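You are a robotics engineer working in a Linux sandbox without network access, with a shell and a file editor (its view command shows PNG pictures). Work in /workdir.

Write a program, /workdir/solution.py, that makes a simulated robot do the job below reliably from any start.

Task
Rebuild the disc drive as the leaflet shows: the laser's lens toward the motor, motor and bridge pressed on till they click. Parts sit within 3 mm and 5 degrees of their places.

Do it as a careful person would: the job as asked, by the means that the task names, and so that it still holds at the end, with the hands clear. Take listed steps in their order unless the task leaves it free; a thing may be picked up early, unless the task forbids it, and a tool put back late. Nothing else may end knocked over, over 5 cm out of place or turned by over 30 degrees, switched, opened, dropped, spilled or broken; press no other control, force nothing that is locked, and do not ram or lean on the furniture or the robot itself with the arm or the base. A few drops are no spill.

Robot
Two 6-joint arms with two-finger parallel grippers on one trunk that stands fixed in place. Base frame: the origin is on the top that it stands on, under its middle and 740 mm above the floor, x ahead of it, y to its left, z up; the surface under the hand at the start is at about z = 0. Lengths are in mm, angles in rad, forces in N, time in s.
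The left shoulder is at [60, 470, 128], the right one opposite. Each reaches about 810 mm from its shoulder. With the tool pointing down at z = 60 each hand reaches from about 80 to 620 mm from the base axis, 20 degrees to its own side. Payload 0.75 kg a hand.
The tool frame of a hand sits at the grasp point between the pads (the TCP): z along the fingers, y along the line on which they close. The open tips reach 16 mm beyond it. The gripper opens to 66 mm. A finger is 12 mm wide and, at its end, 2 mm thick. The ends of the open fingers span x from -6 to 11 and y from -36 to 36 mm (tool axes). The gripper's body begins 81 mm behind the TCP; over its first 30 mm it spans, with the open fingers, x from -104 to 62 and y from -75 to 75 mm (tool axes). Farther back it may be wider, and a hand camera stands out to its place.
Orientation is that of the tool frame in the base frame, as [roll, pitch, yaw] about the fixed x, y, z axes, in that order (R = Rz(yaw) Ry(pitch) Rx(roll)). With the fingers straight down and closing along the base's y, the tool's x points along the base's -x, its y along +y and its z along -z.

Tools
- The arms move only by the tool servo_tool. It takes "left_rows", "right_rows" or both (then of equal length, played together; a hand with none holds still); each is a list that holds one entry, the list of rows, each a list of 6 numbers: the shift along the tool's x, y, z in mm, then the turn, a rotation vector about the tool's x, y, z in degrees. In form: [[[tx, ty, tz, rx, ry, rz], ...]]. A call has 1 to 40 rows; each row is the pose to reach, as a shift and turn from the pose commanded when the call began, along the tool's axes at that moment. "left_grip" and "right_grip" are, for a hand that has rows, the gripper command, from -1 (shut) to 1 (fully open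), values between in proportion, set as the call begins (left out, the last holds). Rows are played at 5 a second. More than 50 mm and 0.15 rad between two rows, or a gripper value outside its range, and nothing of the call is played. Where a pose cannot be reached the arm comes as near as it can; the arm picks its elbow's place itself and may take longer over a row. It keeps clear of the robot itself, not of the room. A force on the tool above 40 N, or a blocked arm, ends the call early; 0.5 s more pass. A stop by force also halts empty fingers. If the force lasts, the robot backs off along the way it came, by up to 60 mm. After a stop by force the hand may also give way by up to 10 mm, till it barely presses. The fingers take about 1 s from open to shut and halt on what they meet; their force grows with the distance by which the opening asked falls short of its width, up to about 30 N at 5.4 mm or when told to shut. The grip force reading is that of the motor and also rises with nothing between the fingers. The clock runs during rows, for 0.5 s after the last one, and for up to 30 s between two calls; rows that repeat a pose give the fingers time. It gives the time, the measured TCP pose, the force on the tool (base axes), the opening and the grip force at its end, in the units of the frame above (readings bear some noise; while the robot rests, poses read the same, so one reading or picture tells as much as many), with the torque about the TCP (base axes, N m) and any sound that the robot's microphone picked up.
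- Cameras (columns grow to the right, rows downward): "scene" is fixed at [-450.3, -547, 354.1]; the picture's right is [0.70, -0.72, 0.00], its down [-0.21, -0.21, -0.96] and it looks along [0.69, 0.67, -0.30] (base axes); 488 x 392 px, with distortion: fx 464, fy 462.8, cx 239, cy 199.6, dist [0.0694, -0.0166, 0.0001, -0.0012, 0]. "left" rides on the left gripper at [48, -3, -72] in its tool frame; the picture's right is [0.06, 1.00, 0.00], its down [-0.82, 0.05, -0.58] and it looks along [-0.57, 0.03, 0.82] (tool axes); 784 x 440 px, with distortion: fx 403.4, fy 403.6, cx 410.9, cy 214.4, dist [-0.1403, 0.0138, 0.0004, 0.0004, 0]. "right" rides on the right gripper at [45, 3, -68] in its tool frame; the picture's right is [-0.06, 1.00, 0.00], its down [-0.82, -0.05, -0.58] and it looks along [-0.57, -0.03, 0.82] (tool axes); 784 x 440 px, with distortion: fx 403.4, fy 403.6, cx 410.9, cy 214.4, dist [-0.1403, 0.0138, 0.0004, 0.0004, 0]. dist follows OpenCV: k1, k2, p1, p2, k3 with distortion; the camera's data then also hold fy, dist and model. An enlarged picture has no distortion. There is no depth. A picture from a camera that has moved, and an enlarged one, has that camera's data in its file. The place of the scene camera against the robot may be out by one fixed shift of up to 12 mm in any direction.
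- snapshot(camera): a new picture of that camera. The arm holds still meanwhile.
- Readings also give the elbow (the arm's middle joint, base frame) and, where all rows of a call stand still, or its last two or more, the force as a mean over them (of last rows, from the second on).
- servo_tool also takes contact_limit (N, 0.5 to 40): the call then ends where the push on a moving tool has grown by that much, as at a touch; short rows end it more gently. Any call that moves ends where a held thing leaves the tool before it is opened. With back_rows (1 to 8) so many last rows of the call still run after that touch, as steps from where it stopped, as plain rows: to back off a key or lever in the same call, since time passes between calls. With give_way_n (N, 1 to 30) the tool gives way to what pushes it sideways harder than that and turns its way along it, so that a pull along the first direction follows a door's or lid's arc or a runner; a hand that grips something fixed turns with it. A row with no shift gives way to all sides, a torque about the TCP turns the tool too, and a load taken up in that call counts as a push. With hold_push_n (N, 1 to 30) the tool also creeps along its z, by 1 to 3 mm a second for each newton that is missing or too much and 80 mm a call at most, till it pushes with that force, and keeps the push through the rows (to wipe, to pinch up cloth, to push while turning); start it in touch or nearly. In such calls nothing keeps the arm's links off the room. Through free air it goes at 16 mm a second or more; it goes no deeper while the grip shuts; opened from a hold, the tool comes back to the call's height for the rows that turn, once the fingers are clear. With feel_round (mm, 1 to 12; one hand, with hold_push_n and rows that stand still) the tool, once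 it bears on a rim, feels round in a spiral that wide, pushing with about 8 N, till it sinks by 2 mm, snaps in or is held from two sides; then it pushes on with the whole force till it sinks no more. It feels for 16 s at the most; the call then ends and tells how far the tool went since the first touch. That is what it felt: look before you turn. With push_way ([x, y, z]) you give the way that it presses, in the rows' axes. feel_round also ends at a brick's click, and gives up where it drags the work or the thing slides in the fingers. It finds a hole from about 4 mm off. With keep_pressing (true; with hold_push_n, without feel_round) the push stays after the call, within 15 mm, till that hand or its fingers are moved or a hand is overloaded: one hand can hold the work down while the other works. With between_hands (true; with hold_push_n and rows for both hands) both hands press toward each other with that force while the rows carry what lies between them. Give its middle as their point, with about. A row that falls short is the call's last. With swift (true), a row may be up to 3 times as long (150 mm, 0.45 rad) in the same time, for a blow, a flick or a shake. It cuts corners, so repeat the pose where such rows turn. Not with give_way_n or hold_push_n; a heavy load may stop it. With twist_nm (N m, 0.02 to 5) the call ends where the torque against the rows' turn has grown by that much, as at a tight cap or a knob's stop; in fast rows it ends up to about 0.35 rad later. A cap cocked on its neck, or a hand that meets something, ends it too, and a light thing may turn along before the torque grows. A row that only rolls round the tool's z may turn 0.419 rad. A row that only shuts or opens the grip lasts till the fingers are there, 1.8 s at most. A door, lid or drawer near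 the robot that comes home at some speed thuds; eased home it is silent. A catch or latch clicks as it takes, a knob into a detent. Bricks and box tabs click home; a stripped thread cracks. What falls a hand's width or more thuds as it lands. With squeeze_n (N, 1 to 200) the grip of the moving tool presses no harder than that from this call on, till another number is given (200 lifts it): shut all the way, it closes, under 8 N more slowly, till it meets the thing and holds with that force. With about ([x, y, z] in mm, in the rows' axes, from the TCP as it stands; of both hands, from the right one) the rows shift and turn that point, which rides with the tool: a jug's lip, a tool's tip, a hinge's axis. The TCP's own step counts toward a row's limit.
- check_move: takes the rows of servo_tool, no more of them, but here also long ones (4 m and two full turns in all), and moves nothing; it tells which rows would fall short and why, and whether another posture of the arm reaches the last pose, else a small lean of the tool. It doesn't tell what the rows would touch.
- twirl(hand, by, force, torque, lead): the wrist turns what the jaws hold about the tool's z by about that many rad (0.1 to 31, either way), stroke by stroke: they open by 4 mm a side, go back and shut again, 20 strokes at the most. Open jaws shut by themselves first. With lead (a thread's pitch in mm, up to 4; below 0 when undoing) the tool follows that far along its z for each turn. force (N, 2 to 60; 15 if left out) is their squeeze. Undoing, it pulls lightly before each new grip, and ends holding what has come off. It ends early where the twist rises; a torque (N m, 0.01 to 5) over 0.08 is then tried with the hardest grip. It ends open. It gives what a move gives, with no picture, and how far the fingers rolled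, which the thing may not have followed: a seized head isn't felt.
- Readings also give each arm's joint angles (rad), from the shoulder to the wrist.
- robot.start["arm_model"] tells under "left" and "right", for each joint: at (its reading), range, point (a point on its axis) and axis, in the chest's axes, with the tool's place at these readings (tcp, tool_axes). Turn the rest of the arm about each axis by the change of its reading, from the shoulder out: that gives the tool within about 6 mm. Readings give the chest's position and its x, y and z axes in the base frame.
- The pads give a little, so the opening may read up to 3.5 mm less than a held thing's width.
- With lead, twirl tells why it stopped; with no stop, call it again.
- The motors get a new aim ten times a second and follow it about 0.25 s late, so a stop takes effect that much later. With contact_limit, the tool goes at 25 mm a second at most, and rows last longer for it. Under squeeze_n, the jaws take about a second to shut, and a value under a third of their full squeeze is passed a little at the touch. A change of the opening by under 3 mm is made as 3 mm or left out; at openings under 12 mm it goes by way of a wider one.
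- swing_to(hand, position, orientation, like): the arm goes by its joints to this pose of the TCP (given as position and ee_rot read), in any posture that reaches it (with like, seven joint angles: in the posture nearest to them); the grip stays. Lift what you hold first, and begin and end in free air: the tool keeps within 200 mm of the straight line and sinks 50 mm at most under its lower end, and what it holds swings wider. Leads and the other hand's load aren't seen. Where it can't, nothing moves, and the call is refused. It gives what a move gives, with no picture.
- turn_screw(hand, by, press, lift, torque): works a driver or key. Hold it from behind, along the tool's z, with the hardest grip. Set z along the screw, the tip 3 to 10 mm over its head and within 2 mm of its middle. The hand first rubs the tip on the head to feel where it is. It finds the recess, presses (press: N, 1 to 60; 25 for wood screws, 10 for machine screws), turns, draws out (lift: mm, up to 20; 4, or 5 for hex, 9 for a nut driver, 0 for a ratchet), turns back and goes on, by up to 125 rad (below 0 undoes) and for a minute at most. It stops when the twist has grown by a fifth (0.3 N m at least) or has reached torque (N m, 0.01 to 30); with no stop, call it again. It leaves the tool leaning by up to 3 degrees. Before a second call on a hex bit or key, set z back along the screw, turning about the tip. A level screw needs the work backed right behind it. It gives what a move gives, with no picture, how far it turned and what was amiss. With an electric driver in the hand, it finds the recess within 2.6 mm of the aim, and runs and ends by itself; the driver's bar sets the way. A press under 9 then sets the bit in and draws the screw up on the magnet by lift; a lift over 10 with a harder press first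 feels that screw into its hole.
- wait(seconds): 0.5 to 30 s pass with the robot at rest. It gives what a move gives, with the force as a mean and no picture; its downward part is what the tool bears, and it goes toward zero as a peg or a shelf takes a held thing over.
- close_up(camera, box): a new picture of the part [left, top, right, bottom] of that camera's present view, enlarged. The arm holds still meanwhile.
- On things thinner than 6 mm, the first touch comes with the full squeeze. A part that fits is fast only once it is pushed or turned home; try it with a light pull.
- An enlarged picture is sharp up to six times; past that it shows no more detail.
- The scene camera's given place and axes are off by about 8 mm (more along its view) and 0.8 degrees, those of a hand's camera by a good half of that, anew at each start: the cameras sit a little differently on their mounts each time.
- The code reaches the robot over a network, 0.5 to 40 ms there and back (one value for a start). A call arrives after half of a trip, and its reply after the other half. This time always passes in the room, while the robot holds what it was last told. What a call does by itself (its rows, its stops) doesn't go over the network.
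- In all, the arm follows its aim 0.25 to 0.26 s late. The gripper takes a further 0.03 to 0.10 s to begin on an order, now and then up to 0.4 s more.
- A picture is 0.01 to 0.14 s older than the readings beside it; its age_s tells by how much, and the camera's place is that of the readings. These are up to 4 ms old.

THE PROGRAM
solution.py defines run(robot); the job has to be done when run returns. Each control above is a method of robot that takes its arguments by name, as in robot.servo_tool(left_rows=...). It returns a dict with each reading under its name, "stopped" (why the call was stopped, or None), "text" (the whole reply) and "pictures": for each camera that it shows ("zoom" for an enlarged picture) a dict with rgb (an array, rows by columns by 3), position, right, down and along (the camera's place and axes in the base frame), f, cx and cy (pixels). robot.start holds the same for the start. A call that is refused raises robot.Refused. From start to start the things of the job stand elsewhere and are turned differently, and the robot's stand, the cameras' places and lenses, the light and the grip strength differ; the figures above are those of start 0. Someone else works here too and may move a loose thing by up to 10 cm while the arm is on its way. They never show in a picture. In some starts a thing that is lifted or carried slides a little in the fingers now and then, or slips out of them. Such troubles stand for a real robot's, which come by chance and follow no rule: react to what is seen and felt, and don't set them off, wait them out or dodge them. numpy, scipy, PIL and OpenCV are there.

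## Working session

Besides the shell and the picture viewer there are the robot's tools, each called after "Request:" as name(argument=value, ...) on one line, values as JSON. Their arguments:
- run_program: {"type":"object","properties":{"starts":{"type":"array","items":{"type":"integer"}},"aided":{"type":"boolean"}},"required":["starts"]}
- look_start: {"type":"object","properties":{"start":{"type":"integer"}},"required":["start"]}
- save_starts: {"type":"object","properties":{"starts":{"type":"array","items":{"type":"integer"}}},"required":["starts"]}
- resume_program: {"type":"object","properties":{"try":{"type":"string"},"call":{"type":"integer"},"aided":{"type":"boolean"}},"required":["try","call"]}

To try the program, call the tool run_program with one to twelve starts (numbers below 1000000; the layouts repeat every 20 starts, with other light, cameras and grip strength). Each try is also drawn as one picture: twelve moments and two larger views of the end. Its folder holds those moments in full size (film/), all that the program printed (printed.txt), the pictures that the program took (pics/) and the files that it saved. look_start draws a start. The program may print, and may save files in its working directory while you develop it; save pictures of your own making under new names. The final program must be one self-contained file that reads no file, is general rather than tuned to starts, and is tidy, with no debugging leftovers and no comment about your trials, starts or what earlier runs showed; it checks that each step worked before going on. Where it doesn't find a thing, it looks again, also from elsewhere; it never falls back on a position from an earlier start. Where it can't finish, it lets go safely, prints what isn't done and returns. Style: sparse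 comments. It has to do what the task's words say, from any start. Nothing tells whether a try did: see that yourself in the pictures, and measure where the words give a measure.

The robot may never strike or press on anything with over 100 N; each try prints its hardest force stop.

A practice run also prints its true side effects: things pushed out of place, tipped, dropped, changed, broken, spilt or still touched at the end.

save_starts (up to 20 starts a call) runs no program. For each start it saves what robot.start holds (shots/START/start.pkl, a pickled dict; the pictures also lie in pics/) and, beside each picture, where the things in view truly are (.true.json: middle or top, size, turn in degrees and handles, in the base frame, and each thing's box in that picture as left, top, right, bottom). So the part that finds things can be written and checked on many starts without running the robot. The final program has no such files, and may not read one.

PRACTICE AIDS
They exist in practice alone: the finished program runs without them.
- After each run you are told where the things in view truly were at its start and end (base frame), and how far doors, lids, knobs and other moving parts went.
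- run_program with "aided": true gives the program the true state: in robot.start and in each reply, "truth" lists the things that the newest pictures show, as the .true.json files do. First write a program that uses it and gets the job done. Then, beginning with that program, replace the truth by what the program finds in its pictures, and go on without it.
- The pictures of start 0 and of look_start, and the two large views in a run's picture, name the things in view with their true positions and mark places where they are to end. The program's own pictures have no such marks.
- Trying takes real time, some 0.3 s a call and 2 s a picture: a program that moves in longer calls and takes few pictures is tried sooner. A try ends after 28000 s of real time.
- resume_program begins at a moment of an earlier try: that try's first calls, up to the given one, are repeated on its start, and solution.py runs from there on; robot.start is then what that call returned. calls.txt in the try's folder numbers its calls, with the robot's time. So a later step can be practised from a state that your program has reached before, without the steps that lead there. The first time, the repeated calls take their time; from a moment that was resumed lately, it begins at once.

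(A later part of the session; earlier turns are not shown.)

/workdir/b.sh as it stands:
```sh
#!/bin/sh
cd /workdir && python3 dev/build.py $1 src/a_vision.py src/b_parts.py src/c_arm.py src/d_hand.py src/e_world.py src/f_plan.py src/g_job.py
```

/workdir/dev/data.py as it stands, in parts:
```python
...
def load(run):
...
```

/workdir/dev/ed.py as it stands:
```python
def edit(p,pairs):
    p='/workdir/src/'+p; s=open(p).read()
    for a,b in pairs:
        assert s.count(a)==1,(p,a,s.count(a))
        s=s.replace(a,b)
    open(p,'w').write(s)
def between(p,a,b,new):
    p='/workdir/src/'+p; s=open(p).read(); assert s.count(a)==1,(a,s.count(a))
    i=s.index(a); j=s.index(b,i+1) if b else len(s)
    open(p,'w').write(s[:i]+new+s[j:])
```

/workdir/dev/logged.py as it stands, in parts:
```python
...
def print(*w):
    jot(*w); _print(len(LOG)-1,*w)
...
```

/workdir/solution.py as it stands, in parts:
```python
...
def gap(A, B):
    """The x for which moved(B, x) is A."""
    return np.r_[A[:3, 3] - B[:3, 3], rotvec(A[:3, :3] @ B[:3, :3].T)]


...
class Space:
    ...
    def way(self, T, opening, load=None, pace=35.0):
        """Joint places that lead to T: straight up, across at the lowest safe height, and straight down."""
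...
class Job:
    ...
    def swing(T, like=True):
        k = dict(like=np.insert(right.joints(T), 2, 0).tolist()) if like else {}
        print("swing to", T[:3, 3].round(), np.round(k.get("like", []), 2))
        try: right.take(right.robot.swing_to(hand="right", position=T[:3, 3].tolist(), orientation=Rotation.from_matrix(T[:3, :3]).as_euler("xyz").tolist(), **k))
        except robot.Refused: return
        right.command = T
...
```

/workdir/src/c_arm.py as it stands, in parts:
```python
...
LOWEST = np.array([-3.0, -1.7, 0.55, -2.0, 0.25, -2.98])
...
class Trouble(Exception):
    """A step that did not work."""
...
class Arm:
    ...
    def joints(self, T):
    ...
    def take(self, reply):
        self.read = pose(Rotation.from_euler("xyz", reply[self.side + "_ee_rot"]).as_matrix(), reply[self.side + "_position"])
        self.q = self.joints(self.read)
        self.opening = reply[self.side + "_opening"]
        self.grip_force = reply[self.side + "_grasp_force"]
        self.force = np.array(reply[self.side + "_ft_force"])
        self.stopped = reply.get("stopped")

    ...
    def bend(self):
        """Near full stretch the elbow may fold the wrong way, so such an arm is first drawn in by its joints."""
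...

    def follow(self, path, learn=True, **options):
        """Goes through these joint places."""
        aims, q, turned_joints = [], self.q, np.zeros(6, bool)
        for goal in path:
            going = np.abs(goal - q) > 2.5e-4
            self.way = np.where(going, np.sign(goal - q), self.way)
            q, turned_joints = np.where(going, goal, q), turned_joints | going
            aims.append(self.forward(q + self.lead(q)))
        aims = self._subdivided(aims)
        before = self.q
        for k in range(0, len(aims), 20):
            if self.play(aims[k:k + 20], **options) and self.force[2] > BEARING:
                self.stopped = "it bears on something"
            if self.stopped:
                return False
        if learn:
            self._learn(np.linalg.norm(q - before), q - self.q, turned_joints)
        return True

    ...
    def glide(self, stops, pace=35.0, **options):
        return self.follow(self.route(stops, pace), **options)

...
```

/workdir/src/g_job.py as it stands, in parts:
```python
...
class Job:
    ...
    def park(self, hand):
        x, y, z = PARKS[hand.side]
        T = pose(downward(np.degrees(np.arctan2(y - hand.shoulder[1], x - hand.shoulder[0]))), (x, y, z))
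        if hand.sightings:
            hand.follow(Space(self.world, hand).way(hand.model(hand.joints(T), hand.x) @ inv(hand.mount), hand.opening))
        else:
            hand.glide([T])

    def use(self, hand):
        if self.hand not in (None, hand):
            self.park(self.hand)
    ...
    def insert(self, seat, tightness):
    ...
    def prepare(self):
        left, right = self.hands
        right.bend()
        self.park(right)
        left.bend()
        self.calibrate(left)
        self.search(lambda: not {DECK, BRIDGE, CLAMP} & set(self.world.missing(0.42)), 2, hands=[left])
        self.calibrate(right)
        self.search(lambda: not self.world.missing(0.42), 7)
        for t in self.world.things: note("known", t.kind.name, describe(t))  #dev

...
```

```bash
cd /workdir; cat src/d_hand.py; sed -n 1,150p src/f_plan.py; cat solution.py | head -60; ls runs | tail -8
```

```text
from b_parts import *
from c_arm import *

# ---------------------------------------------------------------- hands and their cameras

TIP = np.array([2.8, 0.0, 16.0])
MODEL_NOISE = np.linalg.inv(belief(0.6, 0.2))


def finger_edges(opening):
    lines = []
    for s in SIDES:
        inner, outer, far, near_root, far_root = [(x, s * (opening / 2 + y), z) for x, y, z in (
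            (7.64, 0.09, 16), (7.64, 1.65, 16), (-2.06, -0.13, 15.5), (13.66, 14.66, -14), (-20.14, 4.94, -34))]
        lines += [(outer, near_root), (inner, far), (far, far_root), (inner, outer)]
    return Shape(lines=lines, step=1.0)


def hand_solids(opening, stroke=0.0):
    """A finger over its closing stroke, its root, the camera and the body, as half spaces n . (x, |y|, z) <= d."""
    def box(x0, x1, y0, y1, z0, z1):
        return [(-1, 0, 0, -x0), (1, 0, 0, x1), (0, -1, 0, -y0), (0, 1, 0, y1), (0, 0, -1, -z0), (0, 0, 1, z1)]
    w = opening / 2
    finger = [(0, 0, 1, 16), (0, 0, -1, 81), (0, -1, -0.1, stroke - w - 1.5), (0, 1, 0.434, w + 8.6), (1, 0, 0.2, 10.9), (-1, 0, 0.365, 7.9)]
    planes = np.array([finger, box(-35, 24.5, w + 3.5, w + 25, -81, -42.5), box(25, 80, -27, 27, -100, -56),
                       box(-104, 62, -75, 75, -150, -81)], float)
    return planes / np.linalg.norm(planes[..., :3], axis=-1, keepdims=True)


class View:
    """A picture with the camera's and the tool's pose in the bench frame."""

    def __init__(self, picture, camera, tool):
        self.picture, self.camera, self.tool = picture, camera, tool
        self.back = inv(camera)
        self.anchored, self.height_doubt, self.backdrop = False, 3.0, []

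    def shows(self, P, margin=3):
        return self.picture.shows(apply(self.back, P).reshape(-1, 3), margin)

    def blanked(self, clouds):
        """The same view with these sets of points painted out."""
        view = copy(self)
        view.picture, covered = copy(self.picture), np.uint8(self.picture.covered)
        for C in (apply(self.back, cloud) for cloud in clouds):
            if C[:, 2].max() > 20:
                cv2.fillConvexPoly(covered, cv2.convexHull(np.int32(self.picture.project(C[C[:, 2] > 20]))), 1)
        view.picture.covered = covered > 0
        return view

    def occluders(self, things):
        return [(thing.kind.shape, self.back @ thing.T, 0.6) for thing in things]


class Hand(Arm):
    """An arm in the bench frame. What it sees of the bench calibrates its joints; its fingers calibrate its camera."""

    def __init__(self, robot, side):
        super().__init__(robot, side)
        first = Picture(robot.start["pictures"][side])
        self.given_mount = self.mount = inv(self.read) @ first.given
        self.finger_fits = []
        u, v = np.meshgrid(np.arange(1.5, first.width, 4), np.arange(1.5, first.height, 4))
        self.rays = first.rays(np.dstack([u, v])).reshape(*u.shape, 3)
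        self.votes = np.zeros((len(CASTS) - 1,) * 2)
        first.covered = self._cover(first)
        first.balance(self.votes, first.cast[2])
        self.cast, self.open_picture = first.cast, first
        # The bench's pose, the joints' offsets, the tool's offset, and the give of shoulder and elbow.
        self.expected = np.r_[275.0, np.zeros(19)]
        self.spread = np.r_[90, 90, 4, np.radians([0.3, 0.3, 2] + [2.2] * 6), [1.5] * 3, np.radians([0.5] * 3 + [0.8] * 2)]
        self.x, self.covariance = self.expected.copy(), np.diag(self.spread ** 2)
        self.sightings = []
        self.anchor, self.residual = np.eye(4), np.zeros(6)
        self.barred, self.faults = [], 0

    def offsets(self, q, x):
        return x[6:12] + np.r_[0, x[18:] * levers(q), 0, 0, 0]

    def model(self, q, x):
        return inv(moved(np.eye(4), x[:6])) @ self.forward(q + self.offsets(q, x)) @ moved(np.eye(4), x[12:18]) @ self.mount

    def local(self, camera):
        """What the last sighting showed beyond the model; it holds only nearby."""
        return self.residual * np.exp(-np.sum((gap(camera, self.anchor) * [1, 1, 1, 150, 150, 150]) ** 2) / 150 ** 2)

    def camera(self):
        C = self.model(self.q, self.x)
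        return moved(C, self.local(C))

    def tool(self):
        return self.camera() @ inv(self.mount)

    def from_base(self):
        return inv(moved(np.eye(4), self.x[:6]))

    def posture(self, T):
        """The joint readings at which the tool is at T, or None if it can't get there."""
        C = T @ self.mount
        C = moved(C, -self.local(C))
        wanted = moved(np.eye(4), self.x[:6]) @ C @ inv(moved(np.eye(4), self.x[12:18]) @ self.mount)
        true = self.joints(wanted)
        q = true - self.offsets(true - self.offsets(true, self.x), self.x)
        return q if true[2] > 0.3 and (q > LOWEST).all() and (q < HIGHEST).all() else None

    def reading(self, T):
        q = self.posture(T)
        if q is None:
            raise NoWay("a pose is out of reach")
        return self.forward(q)

    def bear(self, force, point):
        """Bears straight down with so many newtons at a point of the tool. The joints are soft, so each is led by its share."""
        heights = jacobian(lambda q: apply(self.model(q, self.x) @ inv(self.mount), point)[2:], self.q)[0]
        torques = -force * heights / 1000
        self.way = np.clip(torques, -1, 1)
        last, aim = self.command, self.forward(self.q + self.lead(self.q) + torques / STIFFNESS)
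        n = 1 + int(np.linalg.norm(gap(aim, last)[:3]) / 6)
        return self.play([moved(last, gap(aim, last) * min(k / n, 1)) for k in range(1, n + 3)])

    def feel(self, force, width):
        """Lets the tool down and feels round under a light push until it sinks."""
        down = unit(gap(self.reading(raised(self.tool(), -10)), self.reading(self.tool()))[:3])
        self.play([self.command] * 5, hold_push_n=force, feel_round=width, push_way=(down @ self.command[:3, :3]).round(4).tolist())
        note("felt", self.stopped and self.stopped[25:90], self.force)  #dev
        self.command = self.read
        if not self.stopped:
            # Only a stop makes the commanded pose known again.
            self.carry_on(np.r_[30 * down, 0, 0, 0], 2.5, contact_limit=3)
            note("synced", self.stopped and self.stopped[:60], self.force)  #dev

    def bar(self, T, width=0.15):
        """Keeps later plans away from a pose that could not be reached."""
        self.barred += [(q, width) for q in [self.posture(T)] if q is not None]

    def doubt(self):
        """The covariance of the camera's pose."""
        C = self.model(self.q, self.x)
        J = jacobian(lambda x: gap(self.model(self.q, x), C), self.x)
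        return 2 * J @ self.covariance @ J.T + MODEL_NOISE

    def viewpoint(self, target, R, distance, above=16.0):
        """The tool pose with orientation R that shows the target so many degrees above the picture's middle."""
        ray = np.array([0, -np.sin(np.radians(above)), np.cos(np.radians(above))])
        return pose(R, target - R @ apply(self.mount, ray * distance))

    def look(self, things=(), holding=None):
        """Takes a picture; things may hide the bench, and so may the held (kind, pose in the tool frame)."""
        picture = Picture(self.robot.snapshot(camera=self.side)["pictures"][self.side])
        self.read = picture.given @ inv(self.given_mount)
        self.q = self.joints(self.read)
        if len(self.finger_fits) < 3 and self.opening > 60:
            self._find_fingers(picture)
        picture.covered = self._cover(picture)
        picture.balance(self.votes, self.cast[2])
        self.cast = picture.cast
        others = [(thing.kind.shape, inv(self.camera()) @ thing.T, 1.0) for thing in things]
        if holding:
            others.append((holding[0].shape, inv(self.mount) @ holding[1], 1.5))
        anchored = self._find_bench(picture, others)
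        view = View(picture, self.camera(), self.tool())
        view.anchored, view.height_doubt = anchored, min(np.sqrt(self.doubt()[2, 2]), 4.0)
        if "NOTES" in globals(): NOTES.append(("view", len(LOG) - 1, self.side, view.camera, self.mount, self.opening, self.cast, anchored, view.height_doubt, [(t.kind.name, t.T, bool(t.seat), t.quality) for t in things]))  #dev
        return view

    def _find_fingers(self, picture):
        edges, guess, prior = finger_edges(self.opening), inv(self.given_mount), belief(6, 0.3)
        starts = [inv(self.mount)] if self.finger_fits else [
            locate(picture, edges, moved(guess, np.r_[0, 0, d, 0, 0, 0]), prior, 50, tries=2).T for d in (-12, -6, 0, 6, 12)]
        fit = max((refine(picture, edges, T, guess, prior, scales=(10, 6, 4, 2.5, 1.8)) for T in starts), key=lambda f: f.score)
        note("fingers", self.side, round(fit.score, 2), inv(fit.T)[:3, 3].round(2))  #dev
        if fit.score > 0.72:
            self.finger_fits.append((fit.score, gap(inv(fit.T), self.given_mount)))
            scores, shifts = zip(*self.finger_fits)
            self.mount = moved(self.given_mount, np.average(shifts, 0, np.array(scores) ** 12))

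    def _cover(self, picture):
        covered = np.zeros(self.rays.shape[:2], bool)
        for s in SIDES:
            eye, d = self.mount[:3, 3] * [1, s, 1], self.rays @ self.mount[:3, :3].T * [1, s, 1]
            for planes in hand_solids(self.opening)[:2]:
                rate = d @ planes[:, :3].T
                t = (planes[:, 3] - planes[:, :3] @ eye) / rate
                covered |= np.where(rate < 0, t, 0).max(-1) < np.where(rate > 0, t, np.inf).min(-1)
        covered = cv2.resize(np.uint8(covered), (picture.width, picture.height), interpolation=cv2.INTER_NEAREST)
        return cv2.dilate(covered, np.ones((9, 9))) > 0

    def _find_bench(self, picture, others):
        guess = inv(self.camera())
        A = jacobian(lambda x: gap(inv(moved(inv(guess), x)), guess), np.zeros(6))
        doubt = A @ self.doubt() @ A.T
        prior = np.linalg.inv(doubt)
        shift = np.sqrt(np.trace(doubt[:2, :2]))
        pixels = shift * picture.f / max(guess[2, 3], 150)
        if pixels > 22 and picture.shows(apply(guess, CHASSIS.cloud)).mean() < 0.3:
            return False
        if pixels > 22:
            fit = self._search_chassis(picture, guess, min(2.5 * shift, 170))
            if fit.score > 0.45:
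                fit = refine(picture, BENCH, fit.T, guess, prior / 4, others, (3, 1.8))
        elif pixels > 2:
            fit = locate(picture, BENCH, guess, prior, min(3 * pixels, 45), others, tries=2)
        else:
            fit = refine(picture, BENCH, guess, guess, prior, others)
        if len(self.sightings) < 5 or fit.score < 0.6:
            shaken = shake(picture, BENCH, fit.T if fit.count else guess, others, 8 if len(self.sightings) < 5 or fit.score < 0.45 else 2)
            if shaken.score > fit.score + 0.04:
                note("shaken", round(fit.score, 2), round(shaken.score, 2))  #dev
                fit = fittest([fit, refine(picture, BENCH, shaken.T, guess, prior / 4, others, (3, 1.8))])
        note("bench", self.side, round(pixels, 1), round(fit.score, 2), fit.count, gap(inv(fit.T), inv(guess))[:3].round(1))  #dev
        if fit.score < 0.45 or fit.count < 60:
            return False
        A = jacobian(lambda x: gap(inv(moved(inv(fit.T), x)), fit.T), np.zeros(6))
        H = A.T @ fit.information @ A
        sighting = (self.q, inv(fit.T), H @ np.linalg.inv(np.eye(6) + MODEL_NOISE @ H))
        self.sightings.append(sighting)
        self._calibrate()
        if fit.score > 0.6 and fit.count > 400 and np.linalg.norm(gap(inv(fit.T), self.model(self.q, self.x))[:3]) > 4:
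            note("recalibrating")  #dev
            self.sightings = [(q, seen, W / 50) for q, seen, W in self.sightings[-5:-1]] + [sighting]
            self._calibrate()
        self.anchor = self.model(self.q, self.x)
        self.residual = gap(inv(fit.T), self.anchor)
        return True

    def _search_chassis(self, picture, guess, reach):
        starts = [guess]
        for reach in (reach, 12):
            middle = starts[0]
            poses = [middle @ pose(spin(a)) for a in (-9, -4.5, 0, 4.5, 9)]
            poses = [moved(T, np.r_[T[:3, 3] * k, 0, 0, 0]) for T in poses for k in (0, -0.07, 0.07)]
            starts = [T for _, T in match(picture, CHASSIS, poses, reach)[:3]]
        fits = [locate(picture, CHASSIS, T, belief(20, 5), 14, tries=1) for T in starts]
        return max((refine(picture, CHASSIS, f.T, f.T, belief(20, 5), scales=(8, 5, 3, 1.8)) for f in fits), key=lambda f: f.score)

    def _calibrate(self):
        for _ in range(4 if len(self.sightings) < 6 else 1):
            H = np.diag(self.spread ** -2.0)
            g = H @ (self.x - self.expected)
            for q, seen, W in self.sightings[:6] + self.sightings[6:][-30:]:
                miss = gap(self.model(q, self.x), seen)
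                J = jacobian(lambda x: gap(self.model(q, x), seen), self.x)
                if len(self.sightings) > 5:
                    W = W / (1 + miss @ W @ miss / 40)
                H += J.T @ W @ J
                g += J.T @ W @ miss
            self.covariance = np.linalg.inv(H)
            self.x = self.x - self.covariance @ g
from e_world import *

# ---------------------------------------------------------------- planning

LEANS = (0, 10, -10, 17, -17, 24, -24, 31, -31, 38, -38)
ROOMY = 7.0
ELBOW_LIMIT = 520.0
PARKS = {"left": (330, 340, 230), "right": (230, -400, 250)}
CORNERS = np.array([(x, y, z) for x0, x1, y1, z in ((25, 80, 27, -56), (-104, 62, 75, -81)) for x in (x0, x1) for y in (-y1, y1)], float)


def column(middle, radius, bottom, top):
    a, z = np.meshgrid(np.arange(0, 2 * np.pi, 9 / radius), np.arange(top, bottom - 1, -16))
    return np.c_[middle[0] + radius * np.cos(a.ravel()), middle[1] + radius * np.sin(a.ravel()), z.ravel()]


def thinned(P, cell=2.5):
    return P[np.unique(np.floor(P / cell) @ [1e6, 1e3, 1], return_index=True)[1]]


def box_planes(kind, G):
    """The box round a part that lies at G, as half spaces."""
    normals = np.vstack([G[:3, :3].T, -G[:3, :3].T])
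    return np.c_[normals, (apply(G, kind.shape.cloud) @ normals.T).max(0)]


def depth_in(solids, P):
    """About how far the nearest point is outside the convex solids."""
    if not len(P):
        return 99.0
    return float((np.tensordot(P, solids[..., :3], (1, 2)) - solids[..., 3]).max(2).min())


def grip_pose(yaw, lean, tip):
    """The tool's pose in the frame of the part that it holds."""
    R = downward(yaw, lean)
    beyond = 2.5 * (70 < abs(lean) < 120)
    return pose(R, (tip + 5 * np.sin(np.radians(abs(lean)))) * UP - R @ (TIP - beyond * UP))


def spanned(kind, grip, width):
    """The width that the fingers close on, which may be a rim's; 0 if they would only just catch that rim."""
    P = apply(inv(grip), kind.shape.cloud)
    outside = np.max([P[:, 2] - 16, P[:, 0] + 0.2 * P[:, 2] - 10.9, 0.365 * P[:, 2] - P[:, 0] - 7.9], axis=0)
    least, most = (2 * np.abs(P[outside < margin, 1]).max(initial=width / 2) for margin in (-3, 1))
    return width if most < width + 3 else least * (most < least + 3)


def backed(T, distance):
    return T @ pose(p=(0, 0, -distance))


class Plan:
    """A way to carry a part: the tool's pose at the pick, the part's pose once the fingers have shut, and its pose at the other end."""

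    def __init__(self, cost, hand=None, width=0, pick=None, held=None, goal=None):
        self.cost, self.hand, self.width, self.pick, self.held, self.goal = cost, hand, width, pick, held, goal


class Space:
    """The room that a hand has, with one thing left out."""

    def __init__(self, world, hand, without=None):
        self.world, self.hand, self.without = world, hand, without
        base = hand.from_base()
        self.shoulder = apply(base, hand.shoulder)
        self.mast = apply(base, np.zeros(3))
        idle = apply(base, PARKS["right" if hand.side == "left" else "left"])
        clouds = [BENCH.cloud[BENCH.cloud[:, 2] > 9], *world.leaflet(), column(self.mast, 60, 0, 420), column(self.shoulder, 50, 80, 220),
                  column(self.shoulder, 110, 0, 80), column(idle, 90, idle[2] + 60, idle[2] + 250)]
        self.cloud = thinned(np.vstack(clouds + [t.cloud() for t in world.others(without)]))

    def clearance(self, T, opening, stroke=0.0, load=None, cloud=None):
        """Millimetres between the hand, with its load, and anything else."""
        cloud = self.cloud if cloud is None else cloud
        P = (cloud - T[:3, 3]) @ T[:3, :3]
        P = P[(np.abs(P - [-10, 0, -50]) < [130, 110, 130]).all(1)]
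        solids = hand_solids(opening, stroke)
        folded = np.c_[P[:, 0], np.abs(P[:, 1]), P[:, 2]]
        near = (np.abs(P[:, :2]) < [60, 80]).all(1)
        room = min(depth_in(solids[:2], folded[near]), depth_in(solids[2:], folded[P[:, 2] < -30]) - 4, apply(T, CORNERS)[:, 2].min() - 12)
        return room if load is None else min(room, depth_in(load[None], P))

    def footing(self, T, opening, stroke):
        """The height of the fingertips over what is under them."""
        tips = apply(T, [(x, s * (opening / 2 + y), 16) for x in (-4.5, 10.2) for s in SIDES for y in (4.2, -stroke)])
        return (tips[:, 2] - self.world.ground(tips, self.without)).min()

    def cramped(self, q):
        """Whether the forearm is at the mast, or the elbow at the wall on the left."""
        elbow, wrist, _ = self.hand.links(q + self.hand.offsets(q, self.hand.x))
        return np.hypot(*np.linspace(elbow, wrist, 5)[:, :2].T).min() < 115 or apply(self.hand.from_base(), elbow)[1] > ELBOW_LIMIT

    def strain(self, T):
        """How awkward a pose is for the arm; infinite if it is out of reach or the arm has no room."""
        q = self.hand.posture(T)
        if q is None or self.cramped(q) or any((np.abs(q - barred) < width).all() for barred, width in self.hand.barred):
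            return np.inf
        margin = np.minimum(q - LOWEST, HIGHEST - q)
        return 12 * np.maximum(0.2 - margin, 0).sum() + 6 * max(1.1 - q[2], 0) + 0.3 * abs(q[5])

    def cost(self, T, opening, stroke, headroom):
        """Grows as a pose gets tight or awkward."""
        strain = self.strain(T)
        if np.isfinite(strain):
            strain = max(strain, self.strain(raised(T, headroom)) - 1)
        if not np.isfinite(strain):
            return np.inf
        room = self.clearance(T, opening, stroke)
        footing = self.footing(T, opening, stroke)
        return strain + max(ROOMY - room, 0) + 6 * max(1 - room, 0) + 2 * max(2 - footing, 0) + 6 * max(-footing, 0)

    def admits(self, T):
        """Close to the shoulder the room is hard to foresee, so the robot is asked."""
        inward = (self.shoulder - T[:3, 3]) * [1, 1, 0]
        if np.linalg.norm(inward) > 240:
            return True
        q = self.hand.posture(pose(T[:3, :3], T[:3, 3] + 4 * unit(inward) - 2 * UP))
        if q is None or not self.hand.gets_to(q):
            self.hand.bar(T, 0.08)
            return False
        return True

    def ascent(self, E, height):
        """Stops that take the fingertips from E up to that height: straight up as far as the arm reaches, then drawing in or out."""
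        rise = max(height + 16 - E[2, 3], 0)
        top, inward = raised(E, rise), unit((self.shoulder - E[:3, 3]) * [1, 1, 0])
        if rise == 0 or self.hand.posture(top) is not None:
            return [top]
        lower = [raised(E, z) for z in np.arange(rise - 10, 0, -10)]
        drawn = [pose(top[:3, :3], top[:3, 3] + d * inward) for d in (25, -25, 50, -50, 80, -80, 120)]
        lower, drawn = ([S for S in stops if self.hand.posture(S) is not None][:1] for stops in (lower, drawn))
        return (lower or [E]) + drawn

    def way(self, T, opening, load=None, pace=35.0):
        """Joint places that lead to T: straight up, across at the lowest safe height, and straight down."""
        hand, here = self.hand, self.hand.tool()
        far = np.linalg.norm((T - here)[:2, 3])
        hub = self.shoulder + 330 * unit(-self.shoulder * [1, 1, 0] + [100, 0, 0])
        hub = pose(downward(np.degrees(np.arctan2(*(hub - self.shoulder)[1::-1]))), hub)
        plain = [(h, []) for h in (0, 50, 70, 90, 115, 150)] + [(h, [hub]) for h in (110, 160, 210)]
        detours = [(h, [pose(p=120 * spin(a)[0]) @ end]) for h in (55, 85) for end in (T, here) for a in range(0, 360, 45)]
        best, most = None, -4.0
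        for k, (height, vias) in enumerate(plain + detours):
            if k >= len(plain) and most > 1:
                break
            if height == 0 and far > 25 and min(here[2, 3], T[2, 3]) < 62:
                continue
            middle = [raised(via, height + 16 - via[2, 3]) for via in vias]
            postures = [hand.posture(S) for S in self.ascent(here, height) + middle + self.ascent(T, height)[::-1] + [T]]
import re
from copy import copy
from itertools import islice

import cv2
import numpy as np
from scipy.spatial.transform import Rotation

UP = np.array([0.0, 0.0, 1.0])


# ---------------------------------------------------------------- poses

def pose(R=None, p=(0, 0, 0)):
    T = np.eye(4)
    if R is not None:
        T[:3, :3] = R
    T[:3, 3] = p
    return T


def inv(T):
    return pose(T[:3, :3].T, -T[:3, :3].T @ T[:3, 3])


def rot(vector):
    return cv2.Rodrigues(np.asarray(vector, float))[0]


def rotvec(R):
    v = np.array([R[2, 1] - R[1, 2], R[0, 2] - R[2, 0], R[1, 0] - R[0, 1]]) / 2
    sine = np.sqrt(v @ v)
    return v * np.arctan2(sine, (R[0, 0] + R[1, 1] + R[2, 2] - 1) / 2) / (sine + 1e-15)


def spin(degrees):
    return rot(UP * np.radians(degrees))


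def onto(a, b):
    """The least rotation that takes direction a to direction b."""
    axis = np.cross(a, b)
    return rot(unit(axis) * np.arctan2(np.linalg.norm(axis), a @ b))


def apply(T, P):
    return np.asarray(P, float) @ T[:3, :3].T + T[:3, 3]


def unit(v):
    return v / (np.linalg.norm(v, axis=-1, keepdims=True) + 1e-12)


def moved(T, x):
    """T shifted by x[:3] and turned by x[3:] about its own origin, in the outer axes."""
    return pose(rot(x[3:]) @ T[:3, :3], T[:3, 3] + x[:3])


def raised(T, dz):
    return pose(T[:3, :3], T[:3, 3] + dz * UP)
023_start2018
024_start2014
025_start0
025_start1005
025_start2014
026_start2014
027_start2014
028_start2014
```

```bash
cd /workdir; tail -45 solution.py; for r in 027_start2014 028_start2014; do cat runs/$r/printed.txt | head -40; done; diff dev/old/src_023/c_arm.py src/c_arm.py; diff dev/old/src_023/g_job.py src/g_job.py
```

```text
            for hand in self.hands:
                hand.faults *= tries[seat] > 0
            tries[seat] += 1
            try:
                self.fit(seat)
            except Trouble as trouble:
                self.recover(trouble)
            self.notice_pops()

    def finish(self):
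        """Takes the hand clear and tells what is not done."""
        try:
            self.use(None)
        except Trouble:
            self.hand.glide([raised(self.hand.read, 40)])
        undone = [seat.kind.name for seat in self.seats if not seat.part]
        print("not fitted: " + ", ".join(undone) if undone else "the drive is rebuilt")


def run(robot):
    class Spy:
        Refused = robot.Refused
        start = robot.start
        def __getattr__(self, name):
            def call(**k):
                try: r = getattr(robot, name)(**k)
                except robot.Refused as e:
                    print(name, "REFUSED", e); raise
                if name != "snapshot":
                    print(name, "->", r.get("stopped"), "|", " ".join(l for l in r["text"].split("\n") if not l.startswith(("left_", "chest", "right_ft", "right_op", "right_gr", "right_el", "right_ee", "right joints")))[:420])
                return r
            return call
    job = Job(Spy())
    left, right = job.hands
    def swing(T, like=True):
        k = dict(like=np.insert(right.joints(T), 2, 0).tolist()) if like else {}
        print("swing to", T[:3, 3].round(), np.round(k.get("like", []), 2))
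        try: right.take(right.robot.swing_to(hand="right", position=T[:3, 3].tolist(), orientation=Rotation.from_matrix(T[:3, :3]).as_euler("xyz").tolist(), **k))
        except robot.Refused: return
        right.command = T
    P = pose(downward(22), PARKS["right"])
    job.park(right)
    print("far swing"); swing(P)
    print("again"); swing(P)
    
far swing
swing to [ 230. -400.  250.] [ 0.39 -0.58  0.    2.02  0.    1.7   0.01]
swing_to -> None | time_s: 3.1 right_position: [230.4, -400.0, 248.6] right_joint angles: [0.389, -0.565, 0.0, 2.019, 0.0, 1.705, 0.007]
servo_tool -> stopped in row 19 (right hand): the arm was blocked; the commanded pose is now the measured one | time_s: 5.0 right_position: [460.6, -175.7, 299.5] right_joint angles: [0.63, 0.801, 0.0, 0.019, 0.012, 2.218, 0.358] stops so far: 1 stopped in row 19 (right hand): the arm was blocked; the commanded pose is now the measured one
far swing
swing to [ 230. -400.  250.] [ 0.39 -0.58  0.    2.02  0.    1.7   0.01]
swing_to -> None | time_s: 7.9 right_position: [230.1, -400.0, 247.9] right_joint angles: [0.391, -0.569, 0.0, 2.023, 0.0, 1.7, 0.003] stops so far: 1
again
swing to [ 230. -400.  250.] [ 0.39 -0.58  0.    2.02  0.    1.7   0.01]
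swing_to -> None | time_s: 8.7 right_position: [229.9, -400.0, 247.8] right_joint angles: [0.389, -0.569, 0.0, 2.025, 0.0, 1.7, 0.003] stops so far: 1
145a146,158
>     def bend(self):
>         """Near full stretch the elbow may fold the wrong way, so such an arm is first drawn in by its joints."""
>         if self.q[2] > LOWEST[2]:
>             return
>         R, p = self.read[:3, :3], self.read[:3, 3]
>         T = pose(R, p + 70 * unit((self.shoulder - p) * [1, 1, 0]) + 15 * UP)
>         try:
>             self.take(self.robot.swing_to(hand=self.side, position=T[:3, 3].tolist(), like=np.insert(self.joints(T), 2, 0).tolist(),
>                                           orientation=Rotation.from_matrix(R).as_euler("xyz").tolist()))
>         except self.robot.Refused as refusal:
>             raise Trouble("a move was refused: %s" % refusal)
>         self.command = self.read if self.stopped else T
> 
434a435
>         right.bend()
435a437
>         left.bend()
```

```bash
cd /workdir; python3 - <<'E'
import pickle,glob,numpy as np
L=[];R=[]
for f in glob.glob('shots/*/start.pkl'):
    s=pickle.load(open(f,'rb'))
    L.append(s['left_joint angles']+list(s['left_position']));R.append(s['right_joint angles']+list(s['right_position']))
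L=np.array(L);R=np.array(R)
np.set_printoptions(suppress=True,precision=2,linewidth=150)
print(len(L));print(L.min(0),L.max(0));print(R.min(0),R.max(0));print(np.sort(R[:,3]))
E
cat dev/ed.py
```

```text
60
[  0.46  -0.29   0.     0.95  -0.     1.55   0.45 274.4   85.8  218.4 ] [  1.06   0.45   0.     1.69   0.     1.94   1.05 419.7  350.6  334.4 ]
[  -0.     -0.07    0.      0.43   -0.      1.49   -0.    262.   -470.7   203.3 ] [  1.11   0.75   0.     1.73   0.     1.97   1.11 395.6   -7.9  290.9 ]
[0.43 0.58 0.65 0.75 0.76 0.77 0.85 0.87 0.88 0.91 0.96 0.97 0.99 1.   1.01 1.01 1.02 1.02 1.03 1.05 1.06 1.06 1.07 1.07 1.07 1.09 1.1  1.12 1.13
 1.16 1.19 1.2  1.21 1.23 1.25 1.27 1.28 1.28 1.29 1.29 1.29 1.29 1.34 1.34 1.35 1.35 1.35 1.36 1.38 1.38 1.38 1.38 1.39 1.39 1.41 1.44 1.45 1.49
 1.73 1.73]
def edit(p,pairs):
    p='/workdir/src/'+p; s=open(p).read()
    for a,b in pairs:
        assert s.count(a)==1,(p,a,s.count(a))
        s=s.replace(a,b)
    open(p,'w').write(s)
def between(p,a,b,new):
    p='/workdir/src/'+p; s=open(p).read(); assert s.count(a)==1,(a,s.count(a))
    i=s.index(a); j=s.index(b,i+1) if b else len(s)
    open(p,'w').write(s[:i]+new+s[j:])
```

```bash
cd /workdir/dev; python3 - <<'E'
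from ed import *
between('c_arm.py','    def bend(self):','    def follow(','''    def swing(self, T):
        """Goes to T by the joints. Near full stretch, rows of poses may fold the elbow the wrong way."""
        try:
            self.take(self.robot.swing_to(hand=self.side, position=T[:3, 3].tolist(), like=np.insert(self.joints(T), 2, 0).tolist(),
                                          orientation=Rotation.from_matrix(T[:3, :3]).as_euler("xyz").tolist()))
        except self.robot.Refused as refusal:
            raise Trouble("a move was refused: %s" % refusal)
        self.command = self.read if self.stopped else T
        if np.linalg.norm(gap(T, self.read)[:3]) > 30:
            raise Trouble("the %s arm did not get clear" % self.side)

    def stretched(self):
        return self.q[2] < LOWEST[2]

''')
edit('g_job.py',[('''        else:
            hand.glide([T])

    def use''','''        elif hand.stretched() or not hand.glide([T]):
            hand.swing(T)

    def use'''),('''        right.bend()
        self.park(right)
        left.bend()
''','''        self.park(right)
        if left.stretched():
            self.park(left)
''')])
E
cd ..; ./b.sh final; grep -n "def leaflet" -A14 src/e_world.py; python3 -c "import solution"; grep -c "#dev" solution.py; wc -l solution.py; grep -n "def joints" -A12 solution.py
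```

```text
2102 lines
87:    def leaflet(self):
88-        z, y = np.meshgrid(np.linspace(0, LEAFLET_HEIGHT, 19), np.linspace(*self.leaflet_ends, 31))
89-        return np.dstack([LEAFLET_FOOT + LEAFLET_SLOPE * z, y, z])
90-
91-    def trim_leaflet(self, view):
92-        """The leaflet ends where the table shows behind its foot."""
93-        y, z = np.meshgrid(np.arange(*self.leaflet_ends, 10), [20, 30, 40.0])
94-        green = view.picture.paints(apply(view.back, np.dstack([LEAFLET_FOOT + LEAFLET_SLOPE * z, y, z])))[..., TABLE]
95-        bare = y[0, green.min(0) > 0.7]
96-        ends = bare[bare < 0].max(initial=self.leaflet_ends[0]), bare[bare > 0].min(initial=self.leaflet_ends[1])
97-        if ends[1] - ends[0] > LEAFLET_WIDTH - 15:
98-            self.leaflet_ends = ends
99-
100-    def spots(self, view, kind, inside):
101-        """Places in the picture that have about a part's colours and size, the likeliest first."""
0
2102 solution.py
668:    def joints(self, T):
669-        w = T[:3, 3] - HAND * T[:3, 2] - self.shoulder
670-        upper, d = np.linalg.norm(UPPER_ARM), np.linalg.norm(w)
671-        bend = np.arccos(np.clip((d * d - upper ** 2 - FOREARM ** 2) / (2 * upper * FOREARM), -1, 1))
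672-        skew = np.arctan2(UPPER_ARM[0], UPPER_ARM[2])
673-        rise = np.arctan2(np.hypot(w[0], w[1]), w[2]) - np.arctan2(FOREARM * np.sin(bend), upper + FOREARM * np.cos(bend))
674-        waist = np.arctan2(w[1], w[0])
675-        R = (about_z(waist) @ about_y(rise + bend)).T @ T[:3, :3]
676-        return np.array([waist, rise - skew, bend + skew, np.arctan2(R[1, 2], R[0, 2]),
677-                         np.arccos(np.clip(R[2, 2], -1, 1)), np.arctan2(R[2, 1], -R[2, 0])])
678-
679-    def lead(self, q):
680-        """How far the command has to be ahead of each joint: sag, and friction that grows with the load."""
```

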